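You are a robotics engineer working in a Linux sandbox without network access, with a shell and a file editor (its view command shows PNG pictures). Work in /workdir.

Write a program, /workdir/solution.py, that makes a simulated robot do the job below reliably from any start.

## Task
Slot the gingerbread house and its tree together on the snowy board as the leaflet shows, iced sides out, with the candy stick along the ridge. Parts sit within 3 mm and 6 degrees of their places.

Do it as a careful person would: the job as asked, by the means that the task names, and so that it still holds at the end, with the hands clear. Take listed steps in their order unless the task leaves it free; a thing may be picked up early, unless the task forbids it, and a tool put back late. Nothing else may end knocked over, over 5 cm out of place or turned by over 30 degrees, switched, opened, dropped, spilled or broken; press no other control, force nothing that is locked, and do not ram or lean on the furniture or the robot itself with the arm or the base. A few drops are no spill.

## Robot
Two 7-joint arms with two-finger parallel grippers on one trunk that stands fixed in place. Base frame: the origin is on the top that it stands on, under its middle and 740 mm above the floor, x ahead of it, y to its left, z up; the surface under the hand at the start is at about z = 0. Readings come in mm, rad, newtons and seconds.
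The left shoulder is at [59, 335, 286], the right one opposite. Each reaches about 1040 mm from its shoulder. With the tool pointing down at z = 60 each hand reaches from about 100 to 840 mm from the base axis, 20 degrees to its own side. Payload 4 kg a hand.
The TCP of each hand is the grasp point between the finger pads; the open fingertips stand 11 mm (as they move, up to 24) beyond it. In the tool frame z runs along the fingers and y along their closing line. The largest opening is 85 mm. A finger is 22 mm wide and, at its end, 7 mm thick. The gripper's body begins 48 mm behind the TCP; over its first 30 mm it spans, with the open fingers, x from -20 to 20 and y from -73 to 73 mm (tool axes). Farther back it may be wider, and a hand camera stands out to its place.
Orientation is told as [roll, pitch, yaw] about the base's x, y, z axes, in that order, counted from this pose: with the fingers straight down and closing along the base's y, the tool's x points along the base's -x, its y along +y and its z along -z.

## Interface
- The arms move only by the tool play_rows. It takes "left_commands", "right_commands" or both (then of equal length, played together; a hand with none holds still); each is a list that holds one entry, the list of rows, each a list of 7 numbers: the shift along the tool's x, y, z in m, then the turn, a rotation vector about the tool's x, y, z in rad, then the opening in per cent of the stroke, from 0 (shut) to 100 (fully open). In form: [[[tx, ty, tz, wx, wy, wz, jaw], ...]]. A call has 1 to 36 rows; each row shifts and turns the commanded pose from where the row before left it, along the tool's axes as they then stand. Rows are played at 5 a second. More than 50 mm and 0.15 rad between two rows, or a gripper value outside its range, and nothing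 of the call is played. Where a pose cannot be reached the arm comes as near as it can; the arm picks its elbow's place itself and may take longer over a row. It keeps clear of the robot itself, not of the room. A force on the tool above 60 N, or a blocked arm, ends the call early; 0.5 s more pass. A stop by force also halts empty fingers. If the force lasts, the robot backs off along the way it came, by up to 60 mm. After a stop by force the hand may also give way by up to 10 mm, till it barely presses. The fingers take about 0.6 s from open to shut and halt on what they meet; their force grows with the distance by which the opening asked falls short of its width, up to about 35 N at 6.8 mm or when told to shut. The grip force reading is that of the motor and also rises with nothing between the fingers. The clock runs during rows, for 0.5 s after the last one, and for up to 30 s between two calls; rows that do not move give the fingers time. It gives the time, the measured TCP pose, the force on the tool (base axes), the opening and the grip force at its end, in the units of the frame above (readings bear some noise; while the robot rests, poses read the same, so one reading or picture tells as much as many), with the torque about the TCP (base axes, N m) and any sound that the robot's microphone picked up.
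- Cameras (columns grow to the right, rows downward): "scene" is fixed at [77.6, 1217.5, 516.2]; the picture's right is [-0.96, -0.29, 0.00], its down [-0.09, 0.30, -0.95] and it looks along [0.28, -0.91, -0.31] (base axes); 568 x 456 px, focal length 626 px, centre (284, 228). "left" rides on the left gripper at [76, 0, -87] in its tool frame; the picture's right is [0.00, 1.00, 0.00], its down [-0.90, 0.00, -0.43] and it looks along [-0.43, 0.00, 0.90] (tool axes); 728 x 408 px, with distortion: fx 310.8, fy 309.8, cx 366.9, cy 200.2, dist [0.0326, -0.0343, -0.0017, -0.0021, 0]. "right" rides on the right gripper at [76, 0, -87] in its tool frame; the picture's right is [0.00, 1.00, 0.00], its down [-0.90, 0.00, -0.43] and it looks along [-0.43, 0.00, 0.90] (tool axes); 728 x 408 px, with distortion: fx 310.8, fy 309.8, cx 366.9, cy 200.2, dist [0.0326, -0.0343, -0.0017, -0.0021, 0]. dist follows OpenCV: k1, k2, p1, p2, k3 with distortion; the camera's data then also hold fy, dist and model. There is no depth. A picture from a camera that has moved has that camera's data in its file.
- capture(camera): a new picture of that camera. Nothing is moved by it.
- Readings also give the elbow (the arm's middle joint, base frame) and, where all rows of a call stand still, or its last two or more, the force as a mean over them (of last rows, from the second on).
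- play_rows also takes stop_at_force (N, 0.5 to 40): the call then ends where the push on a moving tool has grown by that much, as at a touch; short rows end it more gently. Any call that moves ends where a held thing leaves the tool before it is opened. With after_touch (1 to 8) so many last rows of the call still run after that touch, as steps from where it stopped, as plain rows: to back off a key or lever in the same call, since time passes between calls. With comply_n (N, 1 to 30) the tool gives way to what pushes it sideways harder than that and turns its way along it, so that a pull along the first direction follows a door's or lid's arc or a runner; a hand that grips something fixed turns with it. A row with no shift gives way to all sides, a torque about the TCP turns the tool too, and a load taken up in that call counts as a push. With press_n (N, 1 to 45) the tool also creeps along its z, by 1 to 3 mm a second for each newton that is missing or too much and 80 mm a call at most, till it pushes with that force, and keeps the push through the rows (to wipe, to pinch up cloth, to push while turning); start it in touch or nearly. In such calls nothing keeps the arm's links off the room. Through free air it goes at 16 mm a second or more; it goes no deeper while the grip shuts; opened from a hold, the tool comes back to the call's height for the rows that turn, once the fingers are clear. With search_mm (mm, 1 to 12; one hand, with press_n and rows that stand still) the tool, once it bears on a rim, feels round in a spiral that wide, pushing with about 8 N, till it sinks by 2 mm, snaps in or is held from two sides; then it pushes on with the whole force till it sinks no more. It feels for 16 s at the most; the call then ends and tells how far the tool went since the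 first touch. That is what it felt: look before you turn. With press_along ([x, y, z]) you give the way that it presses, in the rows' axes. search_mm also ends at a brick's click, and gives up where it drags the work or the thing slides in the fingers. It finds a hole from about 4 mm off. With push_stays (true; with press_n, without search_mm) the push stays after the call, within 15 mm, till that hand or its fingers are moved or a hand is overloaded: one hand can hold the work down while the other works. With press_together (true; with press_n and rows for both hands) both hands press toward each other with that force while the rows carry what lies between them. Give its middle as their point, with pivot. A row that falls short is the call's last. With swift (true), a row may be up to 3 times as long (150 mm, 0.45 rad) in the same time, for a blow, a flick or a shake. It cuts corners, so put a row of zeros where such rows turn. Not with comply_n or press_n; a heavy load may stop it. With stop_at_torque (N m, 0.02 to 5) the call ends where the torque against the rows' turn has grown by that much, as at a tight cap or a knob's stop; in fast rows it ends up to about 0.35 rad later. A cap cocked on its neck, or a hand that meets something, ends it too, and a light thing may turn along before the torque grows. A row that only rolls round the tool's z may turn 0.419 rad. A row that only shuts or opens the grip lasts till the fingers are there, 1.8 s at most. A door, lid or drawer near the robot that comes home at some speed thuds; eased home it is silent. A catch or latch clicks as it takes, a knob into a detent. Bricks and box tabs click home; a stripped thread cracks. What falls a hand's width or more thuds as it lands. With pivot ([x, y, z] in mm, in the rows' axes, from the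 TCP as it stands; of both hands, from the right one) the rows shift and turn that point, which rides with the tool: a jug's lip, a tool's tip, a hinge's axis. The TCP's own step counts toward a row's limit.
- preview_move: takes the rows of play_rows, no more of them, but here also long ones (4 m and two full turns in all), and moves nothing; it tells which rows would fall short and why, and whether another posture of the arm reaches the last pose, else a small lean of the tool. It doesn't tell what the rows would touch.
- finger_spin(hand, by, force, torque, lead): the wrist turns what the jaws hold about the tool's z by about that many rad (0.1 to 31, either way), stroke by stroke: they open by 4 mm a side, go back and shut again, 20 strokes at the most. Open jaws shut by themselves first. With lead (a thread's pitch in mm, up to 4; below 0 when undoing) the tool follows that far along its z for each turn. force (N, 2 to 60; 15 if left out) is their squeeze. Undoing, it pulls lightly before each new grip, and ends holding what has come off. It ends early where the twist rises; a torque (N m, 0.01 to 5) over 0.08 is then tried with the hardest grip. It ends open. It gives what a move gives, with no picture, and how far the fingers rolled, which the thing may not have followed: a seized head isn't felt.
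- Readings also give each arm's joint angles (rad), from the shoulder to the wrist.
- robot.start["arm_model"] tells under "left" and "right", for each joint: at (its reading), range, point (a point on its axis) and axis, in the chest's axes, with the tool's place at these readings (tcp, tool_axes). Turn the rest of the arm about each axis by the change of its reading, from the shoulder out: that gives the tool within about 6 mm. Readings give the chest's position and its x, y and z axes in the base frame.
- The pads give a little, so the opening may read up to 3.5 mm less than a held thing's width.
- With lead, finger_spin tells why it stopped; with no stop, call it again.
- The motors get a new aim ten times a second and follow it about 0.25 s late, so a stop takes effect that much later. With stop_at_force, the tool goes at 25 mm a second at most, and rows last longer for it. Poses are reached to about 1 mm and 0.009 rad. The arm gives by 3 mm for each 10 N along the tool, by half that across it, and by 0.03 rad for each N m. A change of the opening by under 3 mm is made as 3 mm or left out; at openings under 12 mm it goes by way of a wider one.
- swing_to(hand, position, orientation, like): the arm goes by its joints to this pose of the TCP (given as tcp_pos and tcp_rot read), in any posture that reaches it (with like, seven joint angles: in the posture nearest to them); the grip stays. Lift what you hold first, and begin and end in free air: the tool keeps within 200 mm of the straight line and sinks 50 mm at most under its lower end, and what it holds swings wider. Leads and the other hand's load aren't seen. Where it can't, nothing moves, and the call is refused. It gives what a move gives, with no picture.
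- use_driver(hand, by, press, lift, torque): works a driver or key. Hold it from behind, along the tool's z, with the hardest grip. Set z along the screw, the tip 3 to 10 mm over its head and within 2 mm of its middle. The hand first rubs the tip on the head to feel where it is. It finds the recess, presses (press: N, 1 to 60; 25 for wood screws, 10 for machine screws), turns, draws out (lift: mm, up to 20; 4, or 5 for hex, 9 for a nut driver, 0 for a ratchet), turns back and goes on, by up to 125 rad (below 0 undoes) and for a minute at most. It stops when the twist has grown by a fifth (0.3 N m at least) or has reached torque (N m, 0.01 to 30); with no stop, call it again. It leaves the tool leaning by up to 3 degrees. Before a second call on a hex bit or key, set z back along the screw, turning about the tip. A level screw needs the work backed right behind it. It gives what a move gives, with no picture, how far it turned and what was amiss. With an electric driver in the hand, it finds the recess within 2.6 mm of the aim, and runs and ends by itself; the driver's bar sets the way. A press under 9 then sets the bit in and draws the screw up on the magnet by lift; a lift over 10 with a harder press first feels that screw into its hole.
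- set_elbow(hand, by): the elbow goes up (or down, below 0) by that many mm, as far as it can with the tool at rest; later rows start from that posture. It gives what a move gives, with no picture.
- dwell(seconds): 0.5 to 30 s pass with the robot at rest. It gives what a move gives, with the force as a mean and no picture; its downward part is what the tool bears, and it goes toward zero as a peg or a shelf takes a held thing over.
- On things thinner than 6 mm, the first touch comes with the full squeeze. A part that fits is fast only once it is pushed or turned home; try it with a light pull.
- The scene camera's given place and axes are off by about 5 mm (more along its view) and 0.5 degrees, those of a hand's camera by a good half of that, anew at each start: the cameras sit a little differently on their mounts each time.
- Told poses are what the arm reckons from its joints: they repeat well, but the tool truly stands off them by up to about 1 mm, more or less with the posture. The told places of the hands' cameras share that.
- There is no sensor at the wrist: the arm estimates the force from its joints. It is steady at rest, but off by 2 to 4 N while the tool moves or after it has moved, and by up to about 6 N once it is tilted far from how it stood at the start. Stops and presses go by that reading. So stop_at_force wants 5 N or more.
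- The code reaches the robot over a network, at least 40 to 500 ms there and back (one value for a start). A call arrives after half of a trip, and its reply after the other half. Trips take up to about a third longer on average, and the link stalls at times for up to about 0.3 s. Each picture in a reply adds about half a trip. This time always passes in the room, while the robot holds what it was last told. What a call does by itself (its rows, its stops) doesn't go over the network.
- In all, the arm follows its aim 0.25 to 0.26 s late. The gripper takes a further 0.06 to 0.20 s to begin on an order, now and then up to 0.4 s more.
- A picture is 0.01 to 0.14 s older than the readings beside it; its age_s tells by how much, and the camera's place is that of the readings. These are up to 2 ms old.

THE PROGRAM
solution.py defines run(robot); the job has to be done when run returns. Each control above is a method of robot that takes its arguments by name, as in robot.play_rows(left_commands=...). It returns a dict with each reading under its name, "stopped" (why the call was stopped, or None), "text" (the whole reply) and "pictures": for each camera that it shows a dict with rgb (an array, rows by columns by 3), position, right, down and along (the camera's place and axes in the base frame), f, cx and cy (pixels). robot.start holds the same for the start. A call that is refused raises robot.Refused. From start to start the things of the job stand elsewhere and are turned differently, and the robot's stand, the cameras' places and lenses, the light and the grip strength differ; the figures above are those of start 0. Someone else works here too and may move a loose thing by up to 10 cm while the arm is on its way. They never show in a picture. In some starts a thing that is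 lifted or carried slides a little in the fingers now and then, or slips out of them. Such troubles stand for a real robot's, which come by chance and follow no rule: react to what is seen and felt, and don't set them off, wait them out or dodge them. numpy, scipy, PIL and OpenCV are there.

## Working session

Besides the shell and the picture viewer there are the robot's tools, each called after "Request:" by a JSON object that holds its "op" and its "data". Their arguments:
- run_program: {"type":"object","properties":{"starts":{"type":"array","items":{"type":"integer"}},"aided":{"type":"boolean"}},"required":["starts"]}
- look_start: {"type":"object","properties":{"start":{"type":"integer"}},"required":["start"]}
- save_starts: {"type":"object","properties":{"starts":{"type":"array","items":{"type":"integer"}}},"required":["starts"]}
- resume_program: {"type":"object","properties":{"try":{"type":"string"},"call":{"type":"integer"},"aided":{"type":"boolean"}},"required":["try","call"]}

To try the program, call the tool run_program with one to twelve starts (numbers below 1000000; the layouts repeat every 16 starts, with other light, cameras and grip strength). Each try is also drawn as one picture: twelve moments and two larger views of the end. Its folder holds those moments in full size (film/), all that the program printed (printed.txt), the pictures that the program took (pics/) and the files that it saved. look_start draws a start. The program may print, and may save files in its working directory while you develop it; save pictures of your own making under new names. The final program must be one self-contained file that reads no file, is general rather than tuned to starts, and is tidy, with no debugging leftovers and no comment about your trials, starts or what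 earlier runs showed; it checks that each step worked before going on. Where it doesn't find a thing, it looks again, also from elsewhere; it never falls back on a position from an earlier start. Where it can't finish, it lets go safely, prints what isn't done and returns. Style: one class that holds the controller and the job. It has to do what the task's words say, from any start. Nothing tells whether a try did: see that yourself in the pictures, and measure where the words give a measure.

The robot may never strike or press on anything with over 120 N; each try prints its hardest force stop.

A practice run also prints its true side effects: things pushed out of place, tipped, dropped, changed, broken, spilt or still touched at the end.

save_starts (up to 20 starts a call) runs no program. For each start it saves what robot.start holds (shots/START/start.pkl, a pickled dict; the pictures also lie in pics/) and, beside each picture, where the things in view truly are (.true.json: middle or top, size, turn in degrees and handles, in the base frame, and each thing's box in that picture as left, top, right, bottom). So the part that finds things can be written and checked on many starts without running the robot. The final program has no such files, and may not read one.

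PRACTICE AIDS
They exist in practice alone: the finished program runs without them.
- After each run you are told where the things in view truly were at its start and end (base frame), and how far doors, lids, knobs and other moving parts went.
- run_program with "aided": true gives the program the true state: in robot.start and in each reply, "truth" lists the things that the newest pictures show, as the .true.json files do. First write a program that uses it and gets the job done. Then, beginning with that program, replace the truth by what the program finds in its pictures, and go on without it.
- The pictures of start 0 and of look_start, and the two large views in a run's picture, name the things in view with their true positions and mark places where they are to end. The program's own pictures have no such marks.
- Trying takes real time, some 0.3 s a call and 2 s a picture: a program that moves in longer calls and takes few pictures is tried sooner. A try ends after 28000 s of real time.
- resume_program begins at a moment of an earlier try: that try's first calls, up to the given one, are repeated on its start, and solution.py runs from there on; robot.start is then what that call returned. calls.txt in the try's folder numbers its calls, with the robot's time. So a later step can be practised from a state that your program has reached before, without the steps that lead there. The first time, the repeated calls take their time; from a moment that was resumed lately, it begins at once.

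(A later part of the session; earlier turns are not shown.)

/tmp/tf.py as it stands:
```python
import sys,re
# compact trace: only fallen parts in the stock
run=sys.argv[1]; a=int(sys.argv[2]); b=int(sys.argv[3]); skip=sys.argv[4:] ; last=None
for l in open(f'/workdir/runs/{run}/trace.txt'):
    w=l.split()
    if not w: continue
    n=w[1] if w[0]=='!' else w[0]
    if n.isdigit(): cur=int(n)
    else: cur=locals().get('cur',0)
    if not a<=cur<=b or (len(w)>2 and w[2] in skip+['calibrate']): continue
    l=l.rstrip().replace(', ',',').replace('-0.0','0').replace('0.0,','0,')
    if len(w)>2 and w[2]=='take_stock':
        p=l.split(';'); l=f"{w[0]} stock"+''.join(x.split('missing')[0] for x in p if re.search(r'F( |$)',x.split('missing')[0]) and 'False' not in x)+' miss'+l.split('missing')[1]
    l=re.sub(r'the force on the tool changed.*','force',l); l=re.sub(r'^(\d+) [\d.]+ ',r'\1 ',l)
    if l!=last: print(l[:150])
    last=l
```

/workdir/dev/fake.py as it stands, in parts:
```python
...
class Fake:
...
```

View /workdir/runs/028_start0/film.png

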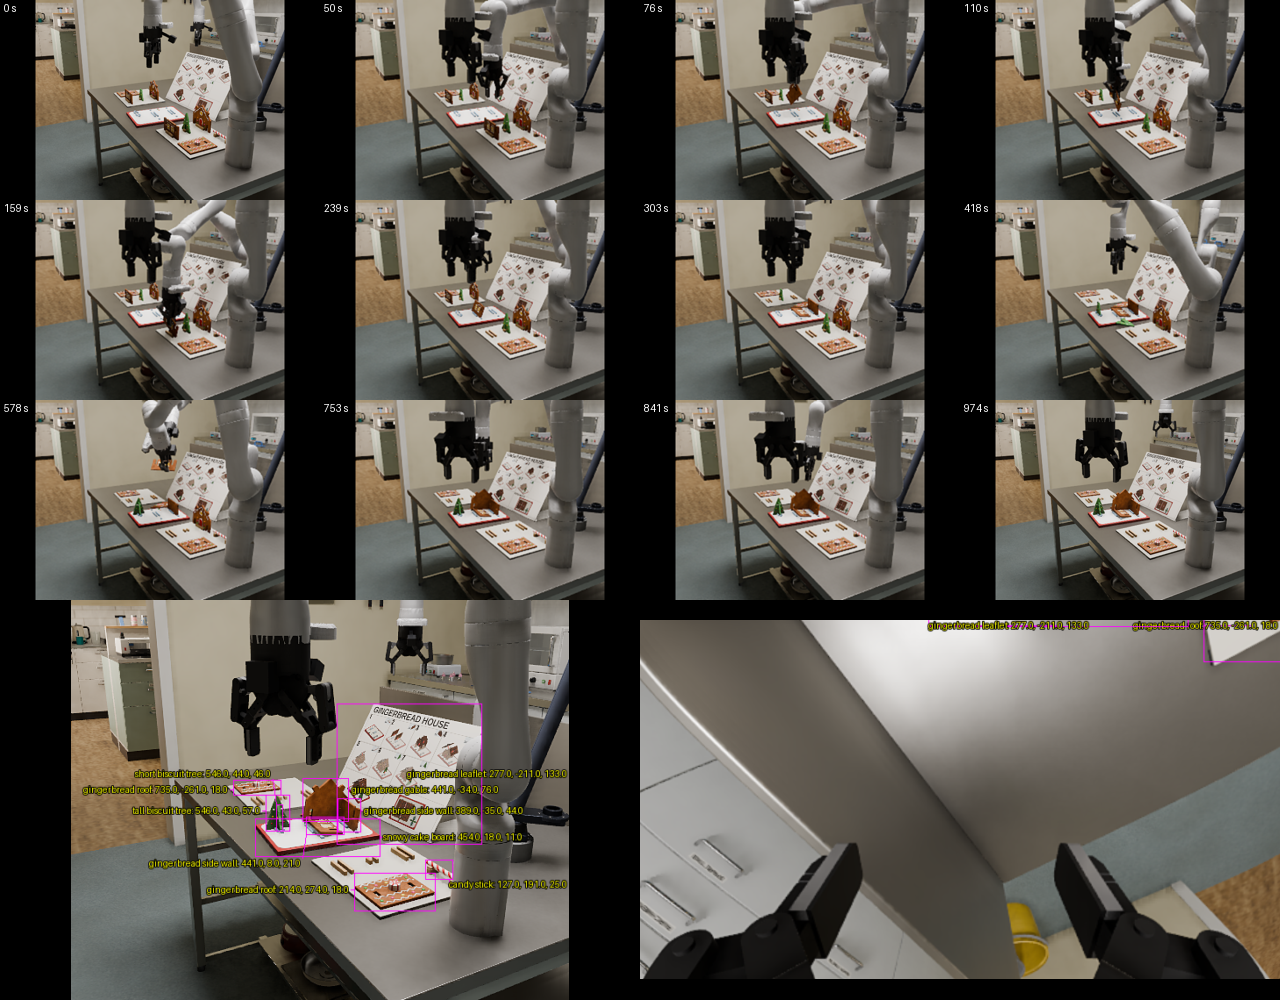

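```bash
cd /workdir; python3 /tmp/tf.py 028_start0 276 643 look_at_load squeeze bring | grep -v "stock" | cut -c1-130; python3 dev/show.py -m 028_start0 53 148 156 165 208 629
```

```text
276 next_plan  tall tree right place None cost 10 grip [0,-16.7,7.0,89.5,0,89.5]
299 close_in True tall tree s0.91 err[0.6,-0.6,0.9] tilt94
305 take True right tall tree f[0.6,0.3,-1.7]
318 close_in True tall tree s0.86 err[-1.3,-0.4,0.5] tilt45
320 take True left tall tree f[-2.3,1.9,-0.8]
333 slot_in True off[-0.8,-0.6,0.2,0.2,0,0.1] f[-1.4,2.5,1.9]
338 check True tall tree s0.93 err[-0.9,0,0.0] tilt0 place 0 off[0,0,0,0,0,0.0]
338 relay True
338 next_plan  wall left place None cost 41 grip [-0.1,-25.8,72.9,97.9,-0.5,89.2]
341 shove False [19.3,15.9,0.0]
350 next_plan  wall left place None cost 27 grip [22.0,-16.7,30,89.5,0,0.0]
359 close_in True wall s0.98 err[-0.2,-0.7,1.4] tilt89
369 take True left wall f[-0.9,0.2,-1.3]
382 close_in True wall s0.73 err[-0.3,-1.3,2.0] tilt44
384 take True right wall f[1.5,-0.7,-2.2]
397 slot_in True off[0.3,-0.5,-0.3,-0.3,0.1,-0.1] f[0.4,0.2,0.5]
402 check True wall s0.58 err[0.5,-11.1,2.0] tilt19 place 0 off[0,0,0,0,0,0]
402 relay True
402 next_plan  gable right place 1 cost 5 grip [0,0,94.0,0,0,0.0]
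408 close_in True gable s0.90 err[0.8,0.2,0.3] tilt0
412 take True right gable f[-0.6,1.5,-1.5]
DROPPED gable 2 [274.1,80.4,147.0]
424 next_plan  gable right place 0 cost 4 grip [0,0,94.0,0,0,179.1]
433 close_in True gable s0.88 err[0.5,-0.4,1.3] tilt0
438 take True right gable f[-0.8,1.5,-1.6]
   ! 446 673.8 stopped in row 16 (right hand): force
448 slot_in False off[0.5,0.1,28.3,-0.1,-0.4,0.4] f[0.6,1.7,-2.2]
   ! 465 701.2 stopped in row 20 (right hand): force
467 slot_in False off[0.7,0.3,7.8,0,0.2,0.0] f[-0.1,1.2,-3.1]
486 slot_in True off[-1.1,1.6,2.7,-0.6,0,0.1] f[1.4,-1.8,0.6]
500 check False gable s0.49 err[1.5,0,-2.9] tilt8 place None off[-5.5,1.2,6.0,-0.2,-4.0,0.4]
509 next_plan  wall right place 1 cost 2 grip [0,0,52.0,0,0,179.1]
518 close_in True wall s0.89 err[0.2,0.4,0.3] tilt7
520 take True right wall f[1.7,1.3,-2.0]
543 slot_in True off[-0.7,-0.6,1.7,1.0,-0.7,-0.1] f[-0.3,-1.2,2.4]
557 check False wall s0.86 err[-0.1,0.3,0.3] tilt7 place None off[0.3,-3.3,0.3,6.9,0,0.5]
566 next_plan  wall right place 1 cost 3 grip [0,0,52.0,0,0,179.1]
575 close_in True wall s0.86 err[-0.1,0.4,1.3] tilt7
578 take True right wall f[-0.5,-0.4,-0.7]
   ! 599 885.3 stopped in row 12 (right hand): force
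601 slot_in True off[0.7,-0.1,6.7,0.9,0,-0.2] f[-1.1,-1.5,1.3]
606 check True wall s0.89 err[-1.0,5.0,0.0] tilt9 place 1 off[0,0,0,0,0,0.0]
606 next_plan  None
617 next_plan  wall right place None cost -1 grip [-75.7,-21.6,25.1,102.1,-5.4,175.4]
   ! 620 931.0 stopped in row 17 (right hand): force
621 shove False [-41.2,50.3,0.0]
630 next_plan  None
```

View /tmp/v.png

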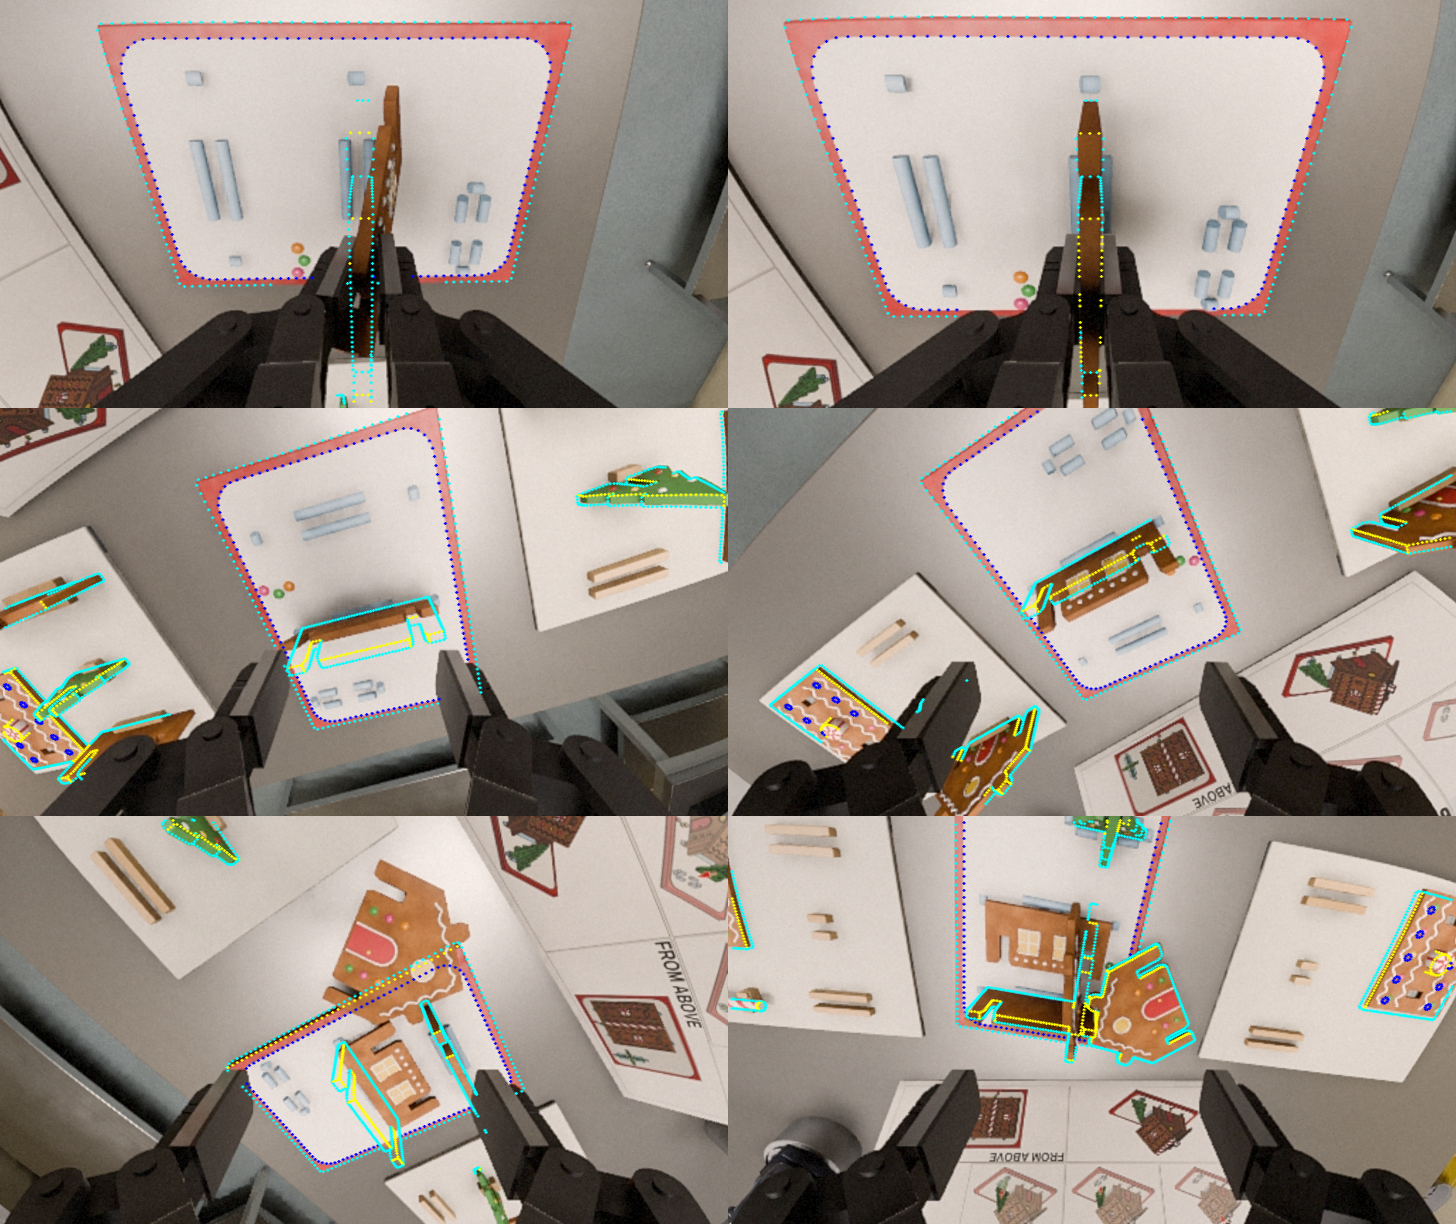

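```bash
cd /workdir; grep -hE " check .* (wall|short tree) " runs/01[4-9]*/trace.txt runs/02*/trace.txt | sed -E 's/.*check (True|False) (wall|short tree).*(tilt[0-9]+).*/\1 \2 \3/' | sort | uniq -c; grep -E " check .* wall .*tilt([5-9]|[1-9][0-9])" runs/0*/trace.txt | cut -c1-110; python3 /tmp/tf.py 028_start0 139 165; python3 /tmp/tf.py 028_start0 384 402; python3 dev/show.py 028_start0 151:250,60,480,300:3 397:250,60,480,300:3
```

```text
      5 False short tree tilt5
      1 False wall tilt101
      2 False wall tilt3
      1 False wall tilt60
      1 False wall tilt7
     32 True short tree tilt0
     74 True wall tilt0
      1 True wall tilt19
      1 True wall tilt20
      1 True wall tilt9
runs/009_start8/trace.txt:247 472.8 check False wall s0.00 err[-139.9, 39.8, 4.2] tilt24 place None off[-0.1, 
runs/028_start0/trace.txt:165 244.4 check True wall s0.32 err[-0.2, -10.9, 2.0] tilt20 place 0 off[0.0, 0.0, 0
runs/028_start0/trace.txt:402 612.6 check True wall s0.58 err[0.5, -11.1, 2.0] tilt19 place 0 off[0.0, 0.0, 0.
runs/028_start0/trace.txt:557 825.7 check False wall s0.86 err[-0.1, 0.3, 0.3] tilt7 place None off[0.3, -3.3,
runs/028_start0/trace.txt:606 893.8 check True wall s0.89 err[-1.0, 5.0, 0.0] tilt9 place 1 off[0.0, 0.0, 0.0,
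runs/028_start3/trace.txt:176 270.4 check False wall s0.10 err[0.4, 39.6, 26.0] tilt101 place 1 off[-0.0, 0.0,
runs/028_start3/trace.txt:411 677.4 check False wall s0.23 err[0.8, -28.7, 11.0] tilt60 place 1 off[0.0, 0.0, 
139 close_in True wall s0.91 err[0,-1.5,-0.1] tilt1
141 squeeze True 6.5 2.1N
141 take True right wall f[0.4,1.8,-2.7]
145 look_at_load  wall s0.89 err[-0.9,-1.6,1.0] tilt1 moved[0.1,0,0.8,0.2,0,-0.2] o6.5
148 look_at_load  wall s0.86 err[-0.4,-1.4,0.5] tilt1 moved[0.1,0,0.9,0.2,-0.3,-0.2] o6.5
148 bring True board s1.00 err[0.1,0.5,0.0] tilt0
151 look_at_load  wall s0.77 err[-0.8,-0.9,1.0] tilt0 moved[0,0,1.9,-0.3,-0.5,-0.2] o6.5
151 slot_in True off[-0.8,0,0,-0.4,0,0.3] f[1.4,1.2,2.2]
165 stock miss []
165 check True wall s0.32 err[-0.2,-10.9,2.0] tilt20 place 0 off[0,0,0,0,0,0.0]
165 next_plan  wall right place 1 cost 7 grip [0,0,52.0,0,0,0.0]
384 squeeze True 6.5 2.3N
384 take True right wall f[1.5,-0.7,-2.2]
391 look_at_load  wall s0.92 err[0.3,-1.4,0.4] tilt1 moved[0.3,-0.1,-0.9,0.1,0,-0.2] o6.5
394 look_at_load  wall s0.90 err[-0.3,-1.1,0.6] tilt1 moved[0.1,-0.1,-1.0,0,0,-0.2] o6.5
394 bring True board s0.63 err[0.2,0.7,0.0] tilt0
397 look_at_load  wall s0.90 err[0.8,-1.5,0.7] tilt0 moved[0.3,-0.2,-1.0,-0.3,0.3,-0.2] o6.5
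397 slot_in True off[0.3,-0.5,-0.3,-0.3,0.1,-0.1] f[0.4,0.2,0.5]
402 check True wall s0.58 err[0.5,-11.1,2.0] tilt19 place 0 off[0,0,0,0,0,0]
402 relay True
402 next_plan  gable right place 1 cost 5 grip [0,0,94.0,0,0,0.0]
```

View /tmp/v.png

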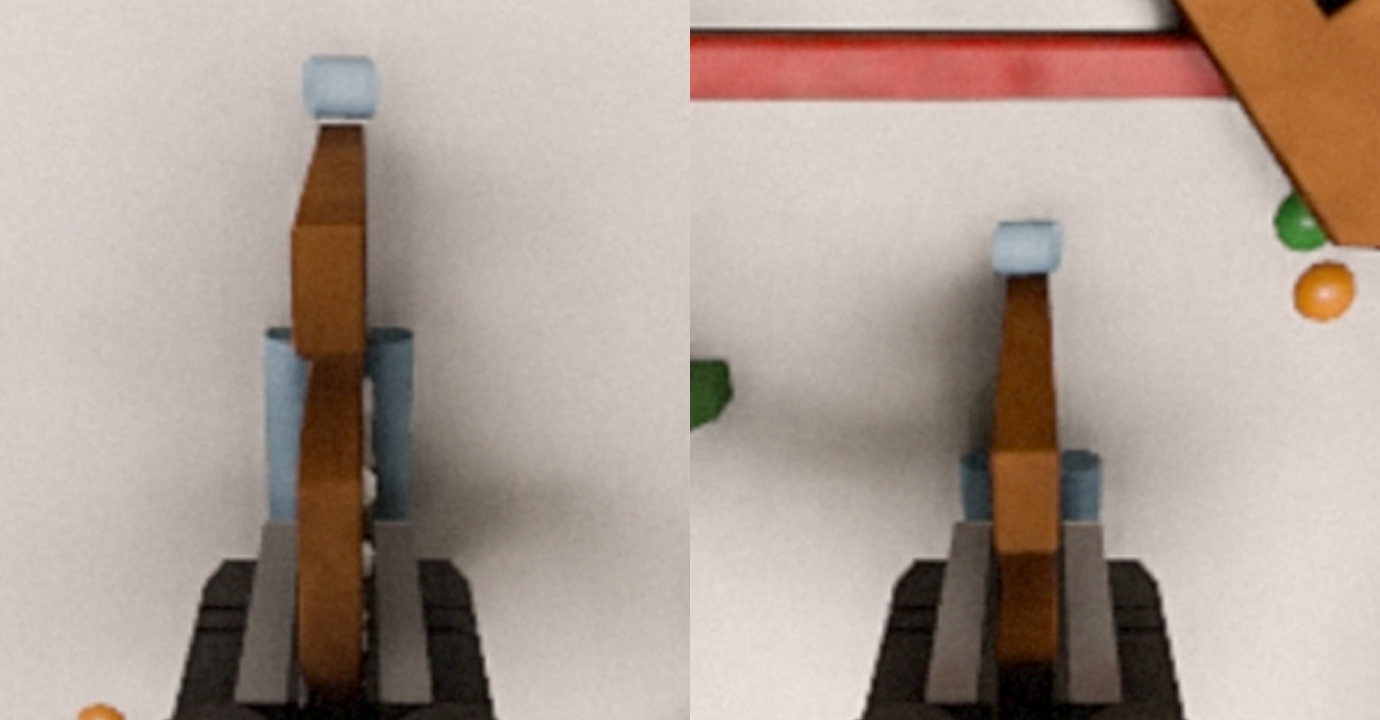

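```bash
cd /workdir; python3 /tmp/tf.py 028_start1 120 480 look_at_load squeeze bring | cut -c1-130 | awk '{k=$0; sub(/^[0-9]+ /,"",k); if(k!=p) print; p=k}' | grep -v "stock miss \[\]"; python3 dev/show.py -m 028_start1 138 147 361 407 441  028_start2 252
```

```text
120 close_in True gable s0.82 err[-0.7,-0.2,0.3] tilt0
126 take True right gable f[1.2,1.2,-1.1]
DROPPED gable 4 [326.9,49.2,169.6]
138 stock gable s0.89 err[-0.5,-0.2,0] tilt95F  miss []
138 next_plan  gable right place None cost 21 grip [0,-9.9,19.5,89.5,0,89.5]
161 close_in True gable s0.92 err[0.1,-0.4,0.3] tilt95
   ! 172 292.8 stopped in row 3 (right hand): the held thing left the tool; the commanded pose is now the measured one []
172 take True right gable f[-0.1,-1.4,-0.8]
186 close_in True gable s0.85 err[-0.9,0.5,1.9] tilt48
188 take True left gable f[0,2.2,-1.2]
   ! 193 339.3 None ['left hand out of reach,approached as far as the arm can: row 19 (row 19: joint 1 at its end (1 is at the sho
   ! 194 340.3 None ['left hand out of reach,approached as far as the arm can: row 1 (row 1: joint 1 at its end (1 is at the shoul
   ! 197 343.0 None ['left hand out of reach,approached as far as the arm can: row 1 (row 1: joint 1 at its end (1 is at the shoul
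   ! 198 344.1 None ['left hand out of reach,approached as far as the arm can: row 1 (row 1: joint 1 at its end (1 is at the shoul
   ! 201 346.8 None ['left hand out of reach,approached as far as the arm can: row 1 (row 1: joint 1 at its end (1 is at the shoul
203 slot_in False off[-4.4,2.0,99.9,3.3,-1.4,8.6] f[0.1,-0.7,-1.2]
   ! 205 351.1 None ['left hand out of reach,approached as far as the arm can: row 2 (row 2: joint 1 at its end (1 is at the shoul
   ! 206 352.3 None ['left hand out of reach,approached as far as the arm can: row 2 (row 2: joint 1 at its end (1 is at the shoul
   ! 209 355.0 None ['left hand out of reach,approached as far as the arm can: row 1 (row 1: joint 1 at its end (1 is at the shoul
   ! 210 356.0 None ['left hand out of reach,approached as far as the arm can: row 1 (row 1: joint 1 at its end (1 is at the shoul
   ! 213 358.7 None ['left hand out of reach,approached as far as the arm can: row 1 (row 1: joint 1 at its end (1 is at the shoul
   ! 214 359.9 None ['left hand out of reach,approached as far as the arm can: row 2 (row 2: joint 1 at its end (1 is at the shoul
   ! 217 362.7 None ['left hand out of reach,approached as far as the arm can: row 1 (row 1: joint 1 at its end (1 is at the shoul
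   ! 218 363.6 None ['left hand out of reach,approached as far as the arm can: row 1 (row 1: joint 1 at its end (1 is at the shoul
   ! 221 366.3 None ['left hand out of reach,approached as far as the arm can: row 1 (row 1: joint 1 at its end (1 is at the shoul
   ! 222 367.2 None ['left hand out of reach,approached as far as the arm can: row 1 (row 1: joint 1 at its end (1 is at the shoul
   ! 225 370.3 None ['left hand out of reach,approached as far as the arm can: row 2 (row 2: joint 1 at its end (1 is at the shoul
227 slot_in False off[-18.3,7.5,104.7,3.6,-0.7,6.0] f[-0.2,-0.2,-0.7]
   ! 229 374.6 None ['left hand out of reach,approached as far as the arm can: row 2 (row 2: joint 1 at its end (1 is at the shoul
   ! 230 375.6 None ['left hand out of reach,approached as far as the arm can: row 1 (row 1: joint 1 at its end (1 is at the shoul
   ! 233 378.3 None ['left hand out of reach,approached as far as the arm can: row 1 (row 1: joint 1 at its end (1 is at the shoul
   ! 234 379.3 None ['left hand out of reach,approached as far as the arm can: row 1 (row 1: joint 1 at its end (1 is at the shoul
   ! 237 381.9 None ['left hand out of reach,approached as far as the arm can: row 1 (row 1: joint 1 at its end (1 is at the shoul
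   ! 238 384.2 None ['left hand out of reach,approached as far as the arm can: row 7 (row 7: joint 1 at its end (1 is at the shoul
   ! 241 387.0 None ['left hand out of reach,approached as far as the arm can: row 1 (row 1: joint 1 at its end (1 is at the shoul
   ! 242 388.4 None ['left hand out of reach,approached as far as the arm can: row 3 (row 3: joint 1 at its end (1 is at the shoul
   ! 245 391.2 None ['left hand out of reach,approached as far as the arm can: row 1 (row 1: joint 1 at its end (1 is at the shoul
   ! 246 392.3 None ['left hand out of reach,approached as far as the arm can: row 1 (row 1: joint 1 at its end (1 is at the shoul
   ! 249 395.2 None ['left hand out of reach,approached as far as the arm can: row 2 (row 2: joint 1 at its end (1 is at the shoul
251 slot_in False off[-19.8,7.0,97.4,3.2,-1.0,16.7] f[-0.9,0.7,-0.9]
   ! 253 399.5 None ['left hand out of reach,approached as far as the arm can: row 2 (row 2: joint 1 at its end (1 is at the shoul
   ! 254 400.5 None ['left hand out of reach,approached as far as the arm can: row 1 (row 1: joint 1 at its end (1 is at the shoul
   ! 257 403.2 None ['left hand out of reach,approached as far as the arm can: row 1 (row 1: joint 1 at its end (1 is at the shoul
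   ! 258 404.2 None ['left hand out of reach,approached as far as the arm can: row 1 (row 1: joint 1 at its end (1 is at the shoul
   ! 261 406.9 None ['left hand out of reach,approached as far as the arm can: row 1 (row 1: joint 1 at its end (1 is at the shoul
   ! 262 407.9 None ['left hand out of reach,approached as far as the arm can: row 1 (row 1: joint 1 at its end (1 is at the shoul
   ! 265 410.6 None ['left hand out of reach,approached as far as the arm can: row 1 (row 1: joint 1 at its end (1 is at the shoul
   ! 266 411.6 None ['left hand out of reach,approached as far as the arm can: row 1 (row 1: joint 1 at its end (1 is at the shoul
   ! 269 414.3 None ['left hand out of reach,approached as far as the arm can: row 1 (row 1: joint 1 at its end (1 is at the shoul
   ! 270 415.3 None ['left hand out of reach,approached as far as the arm can: row 1 (row 1: joint 1 at its end (1 is at the shoul
   ! 273 418.4 None ['left hand out of reach,approached as far as the arm can: row 3 (row 3: joint 1 at its end (1 is at the shoul
275 slot_in False off[-22.1,8.0,102.6,3.1,-0.3,8.3] f[-2.2,0.3,0.1]
   ! 277 422.6 None ['left hand out of reach,approached as far as the arm can: row 2 (row 2: joint 1 at its end (1 is at the shoul
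   ! 278 423.6 None ['left hand out of reach,approached as far as the arm can: row 1 (row 1: joint 1 at its end (1 is at the shoul
   ! 281 426.3 None ['left hand out of reach,approached as far as the arm can: row 1 (row 1: joint 1 at its end (1 is at the shoul
   ! 282 427.2 None ['left hand out of reach,approached as far as the arm can: row 1 (row 1: joint 1 at its end (1 is at the shoul
   ! 285 429.9 None ['left hand out of reach,approached as far as the arm can: row 1 (row 1: joint 1 at its end (1 is at the shoul
   ! 286 431.3 None ['left hand out of reach,approached as far as the arm can: row 3 (row 3: joint 1 at its end (1 is at the shoul
   ! 289 434.0 None ['left hand out of reach,approached as far as the arm can: row 1 (row 1: joint 1 at its end (1 is at the shoul
   ! 290 435.0 None ['left hand out of reach,approached as far as the arm can: row 1 (row 1: joint 1 at its end (1 is at the shoul
   ! 293 437.7 None ['left hand out of reach,approached as far as the arm can: row 1 (row 1: joint 1 at its end (1 is at the shoul
   ! 294 438.7 None ['left hand out of reach,approached as far as the arm can: row 1 (row 1: joint 1 at its end (1 is at the shoul
   ! 297 441.5 None ['left hand out of reach,approached as far as the arm can: row 2 (row 2: joint 1 at its end (1 is at the shoul
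299 slot_in False off[-28.0,12.3,106.6,3.2,-0.5,11.3] f[-0.4,0.7,-0.3]
   ! 302 449.1 None ['left hand out of reach,approached as far as the arm can: row 3 (row 3: joint 1 at its end (1 is at the shoul
304 relay False
313 stock gable s0.82 err[2.2,0.2,5.7] tilt0F  miss []
313 next_plan  gable right place 1 cost 12 grip [0,0,94.0,0,0,0.0]
324 close_in True gable s0.79 err[-0.3,-0.5,4.7] tilt0
326 take True right gable f[0.7,-0.1,2.3]
336 slot_in True off[-0.6,0,2.8,0,0.1,-0.2] f[2.7,0.1,4.0]
341 check True gable s0.76 err[0.1,-1.1,0.2] tilt0 place 1 off[0,0,0,0,0,0.0]
341 next_plan  gable right place 0 cost 5 grip [0,0,94.0,0,0,179.1]
347 close_in True gable s0.84 err[-0.6,-0.2,0.3] tilt0
349 take True right gable f[0.5,0.3,1.7]
DROPPED gable 5 [500.6,-150.5,177.4]
361 stock gable s0.92 err[0.7,-0.9,0.7] tilt80F  miss []
361 next_plan  gable right place None cost 101 grip [-78.0,-19.5,57.5,79.9,5.4,3.2]
364 shove False [6.6,24.1,0.0]
373 stock gable s0.92 err[0.8,0.1,-0.4] tilt85F  miss []
373 next_plan  gable right place None cost 100 grip [-77.2,-22.3,56.0,84.6,8.3,-173.9]
   ! 375 586.7 stopped in row 12 (right hand): force
376 shove False [7.1,24.0,0.0]
385 stock gable s0.93 err[0.9,0.3,-0.6] tilt85F  miss []
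385 next_plan  short tree right place 0 cost 3 grip [0,0,56.0,0,0,0.0]
391 close_in True short tree s0.82 err[-0.6,-0.1,0.0] tilt0
395 take True right short tree f[2.0,0.6,-1.8]
   ! 397 622.0 None ['heard: thud']
DROPPED short tree 6 [553.9,-3.6,193.8]
407 stock gable s0.93 err[0.9,0.3,-0.6] tilt85F short tree s0.93 err[0.2,-0.8,0] tilt82F  miss []
407 next_plan  short tree right place None cost 0 grip [46.3,-19.7,34.9,81.3,0.8,-89.0]
410 shove False [30.4,-57.5,0.0]
419 stock gable s0.93 err[0.8,-1.2,-0.2] tilt85F short tree s0.89 err[-0.4,1.0,-0.1] tilt92F  miss []
419 next_plan  None
428 stock gable s0.93 err[0.8,-1.3,-0.2] tilt85F short tree s0.89 err[-0.4,1.0,-0.1] tilt92F  miss []
428 next_plan  gable right place None cost 100 grip [-77.4,-22.0,56.2,84.1,7.8,-84.7]
432 shove False [16.2,42.0,0.0]
441 stock gable s0.92 err[1.0,-3.3,-0.4] tilt85F short tree s0.91 err[0.2,-3.9,0.1] tilt90F  miss []
441 next_plan  gable right place None cost 101 grip [-77.2,-22.3,56.0,84.6,8.3,94.7]
   ! 443 714.6 stopped in row 15 (right hand): force
444 shove False [5.4,24.4,0.0]
453 stock short tree s0.91 err[0.4,-6.9,0.1] tilt90F gable s0.91 err[0.7,-3.3,-0.4] tilt85F  miss []
453 next_plan  gable right place None cost 101 grip [2.5,-25.2,-14.8,84.5,8.6,-83.8]
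456 shove False [-24.5,5.0,0.0]
465 stock short tree s0.91 err[0.1,-1.9,-0.3] tilt90F gable s0.93 err[0.8,-3.0,0.1] tilt86F  miss []
465 next_plan  None
476 stock short tree s0.91 err[0.1,-4.9,-0.4] tilt90F gable s0.93 err[0.9,-4.2,0.2] tilt86F  miss []
```

View /tmp/v.png

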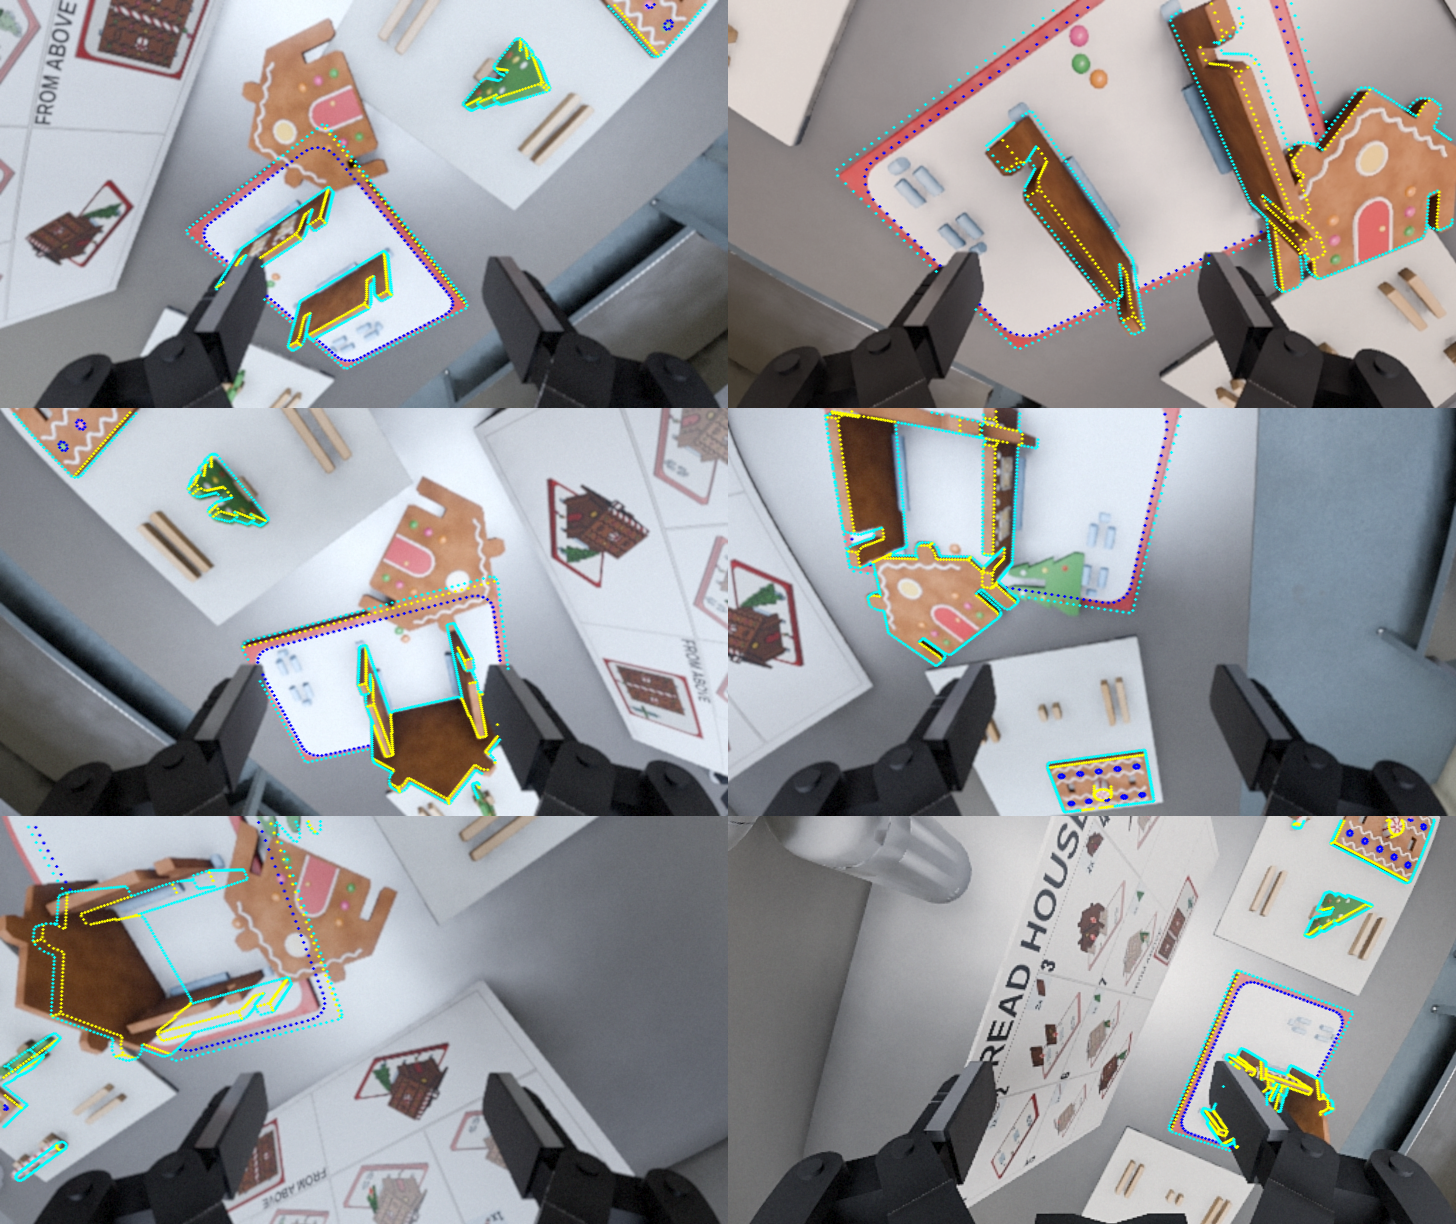

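```bash
cd /workdir; sed -i "s/    if l!=last: print/    if 'out of reach' in l: l='   ! reach '+l.split('(row')[-1].split(':')[-1][:24]\n    if l!=last: print/" /tmp/tf.py; python3 /tmp/tf.py 028_start3 100 450 look_at_load squeeze bring close_in | cut -c1-120 | grep -v "stock miss \[\]" | grep -v "take True"; python3 - <<'E'
import sys; sys.path.insert(0,'/workdir/dev')
from fake import *
f=Fake(1); print(f.arms['left'].limits.T, f.arms['right'].limits.T); print([k for k in f.start if 'left' in k])
E
```

```text
102 check True wall s0.99 err[0.8,0.1,0.0] tilt0 place 1 off[0,0,0,0,0,0.0]
102 next_plan  gable left place 1 cost 5 grip [0,0,94.0,0,0,0.0]
DROPPED gable 6 [477.6,61.2,196.8]
122 stock gable s0.88 err[-0.6,1.9,0.0] tilt91F  miss []
122 next_plan  wall left place 1 cost 3 grip [0,0,52.0,0,0,0.0]
   ! 141 222.7 stopped in row 6 (left hand): force
143 slot_in False off[0.1,-0.6,15.2,0.2,0,0.2] f[0.5,-0.5,0.1]
162 slot_in True off[-0.9,-0.7,-2.5,0.9,0.1,-1.0] f[-0.6,-1.1,3.4]
176 stock gable s0.88 err[-0.7,4.8,0.2] tilt90F wall s0.99 err[0.5,-0.5,0.1] tilt101F  miss []
176 stock gable s0.88 err[-1.2,7.2,0.1] tilt90F wall s0.99 err[0.5,-0.5,0.1] tilt101F  miss ['wall']
176 check False wall s0.10 err[0.4,39.6,26.0] tilt101 place 1 off[0,0,0,0,0,0]
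185 stock gable s0.88 err[-0.4,2.1,-0.1] tilt90F wall s0.99 err[0.5,-0.5,0.1] tilt101F wall s0.98 err[0.2,-0.5,0.3] tilt
185 next_plan  wall left place None cost 50 grip [-42.0,16.7,30,-89.5,0,179.1]
223 relay False
232 stock wall s0.98 err[-0.2,0.5,0.3] tilt100F wall s0.80 err[0,-0.3,0.7] tilt95F  miss ['gable']
243 stock wall s0.98 err[-0.2,0.5,0.3] tilt100F wall s0.80 err[0,-0.3,0.7] tilt95F  miss ['gable']
247 stock wall s0.98 err[-0.2,0.5,0.3] tilt100F wall s0.80 err[0,-0.3,0.7] tilt95F  miss ['gable']
251 stock wall s0.98 err[-0.2,0.5,0.3] tilt100F wall s0.80 err[0,-0.3,0.7] tilt95F  miss ['gable']
255 stock wall s0.98 err[-0.2,0.5,0.3] tilt100F wall s0.80 err[0,-0.3,0.7] tilt95F  miss ['gable']
259 stock wall s0.98 err[-0.2,0.5,0.3] tilt100F wall s0.80 err[0,-0.3,0.7] tilt95F  miss ['gable']
259 next_plan  wall left place None cost 67 grip [42.0,16.7,30,-89.5,0,0]
274 relay False
283 stock wall s0.23 err[1.1,1.6,1.5] tilt100F wall s0.80 err[0.1,-0.1,3.0] tilt96F  miss ['gable']
294 stock wall s0.23 err[1.1,1.6,1.5] tilt100F wall s0.80 err[0.1,-0.1,3.0] tilt96F  miss ['gable']
298 stock wall s0.23 err[1.1,1.6,1.5] tilt100F wall s0.80 err[0.1,-0.1,3.0] tilt96F  miss ['gable']
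302 stock wall s0.23 err[1.1,1.6,1.5] tilt100F wall s0.80 err[0.1,-0.1,3.0] tilt96F  miss ['gable']
306 stock wall s0.23 err[1.1,1.6,1.5] tilt100F wall s0.80 err[0.1,-0.1,3.0] tilt96F  miss ['gable']
310 stock wall s0.23 err[1.1,1.6,1.5] tilt100F wall s0.80 err[0.1,-0.1,3.0] tilt96F  miss ['gable']
310 next_plan  wall left place None cost -1 grip [0.2,19.7,-20.5,-99.7,0.9,-0.5]
   ! 313 520.3 stopped in row 10 (left hand): force
314 shove False [30.6,-57.4,0.0]
323 stock wall s0.80 err[1.0,-0.2,2.5] tilt94F wall s0.77 err[0.1,0.2,-0.1] tilt86F  miss ['gable']
332 stock wall s0.80 err[1.0,-0.2,2.5] tilt94F wall s0.77 err[0.1,0.2,-0.1] tilt86F  miss ['gable']
337 stock wall s0.80 err[1.0,-0.2,2.5] tilt94F wall s0.77 err[0.1,0.2,-0.1] tilt86F  miss ['gable']
341 stock wall s0.80 err[1.0,-0.2,2.5] tilt94F wall s0.77 err[0.1,0.2,-0.1] tilt86F  miss ['gable']
345 stock wall s0.80 err[1.0,-0.2,2.5] tilt94F wall s0.77 err[0.1,0.2,-0.1] tilt86F  miss ['gable']
349 stock wall s0.80 err[1.0,-0.2,2.5] tilt94F wall s0.77 err[0.1,0.2,-0.1] tilt86F  miss ['gable']
349 next_plan  wall left place None cost 27 grip [22.0,16.7,30,-89.5,0,179.1]
397 slot_in True off[-0.9,1.1,2.3,-1.0,-0.7,-0.1] f[0.5,1.0,1.5]
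411 stock gable s0.72 err[-0.6,0.2,1.1] tilt90F  miss ['wall']
411 stock gable s0.72 err[-0.6,0.2,1.1] tilt90F wall s0.78 err[0.1,-0.7,0.1] tilt60F  miss ['wall']
411 check False wall s0.23 err[0.8,-28.7,11.0] tilt60 place 1 off[0,0,0,0,0,0.0]
411 relay False
420 stock gable s0.72 err[-0.6,0.2,1.1] tilt90F wall s0.78 err[0.1,-0.7,0.1] tilt60F  miss ['wall']
431 stock gable s0.72 err[-0.9,3.2,1.1] tilt90F wall s0.78 err[0.1,-0.7,0.1] tilt60F wall s0.72 err[-1.6,-1.7,-4.5] tilt
435 stock gable s0.72 err[-1.1,5.1,1.1] tilt90F wall s0.78 err[0.1,-0.7,0.1] tilt60F wall s0.72 err[-0.9,-0.8,0.3] tilt1
439 stock gable s0.72 err[-1.3,8.1,1.1] tilt90F wall s0.78 err[0.1,-0.7,0.1] tilt60F wall s0.72 err[-0.9,-1.0,0.2] tilt1
443 stock gable s0.72 err[-0.9,1.3,1.2] tilt90F wall s0.78 err[0.1,-0.7,0.1] tilt60F wall s0.72 err[-0.9,-1.4,0.2] tilt1
447 stock gable s0.72 err[-1.1,3.1,1.2] tilt90F wall s0.78 err[0.1,-0.7,0.1] tilt60F wall s0.72 err[-0.9,-2.1,0.1] tilt1
447 next_plan  wall right place None cost 72 grip [-42.0,-16.7,30,89.5,0,179.1]
[[-3.05433 -2.19911 -3.05433  0.03491 -3.05433 -2.04204 -3.05433]
 [ 3.05433  2.19911  3.05433  2.53073  3.05433  2.04204  3.05433]] [[-3.05433 -2.19911 -3.05433  0.03491 -3.05433 -2.04204 -3.05433]
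 [ 3.05433  2.19911  3.05433  2.53073  3.05433  2.04204  3.05433]]
['left_tcp_pos', 'left_tcp_rot', 'left_ft_force', 'left_ft_torque', 'left_opening', 'left_grip_force', 'left_joint angles', 'left_elbow']
```

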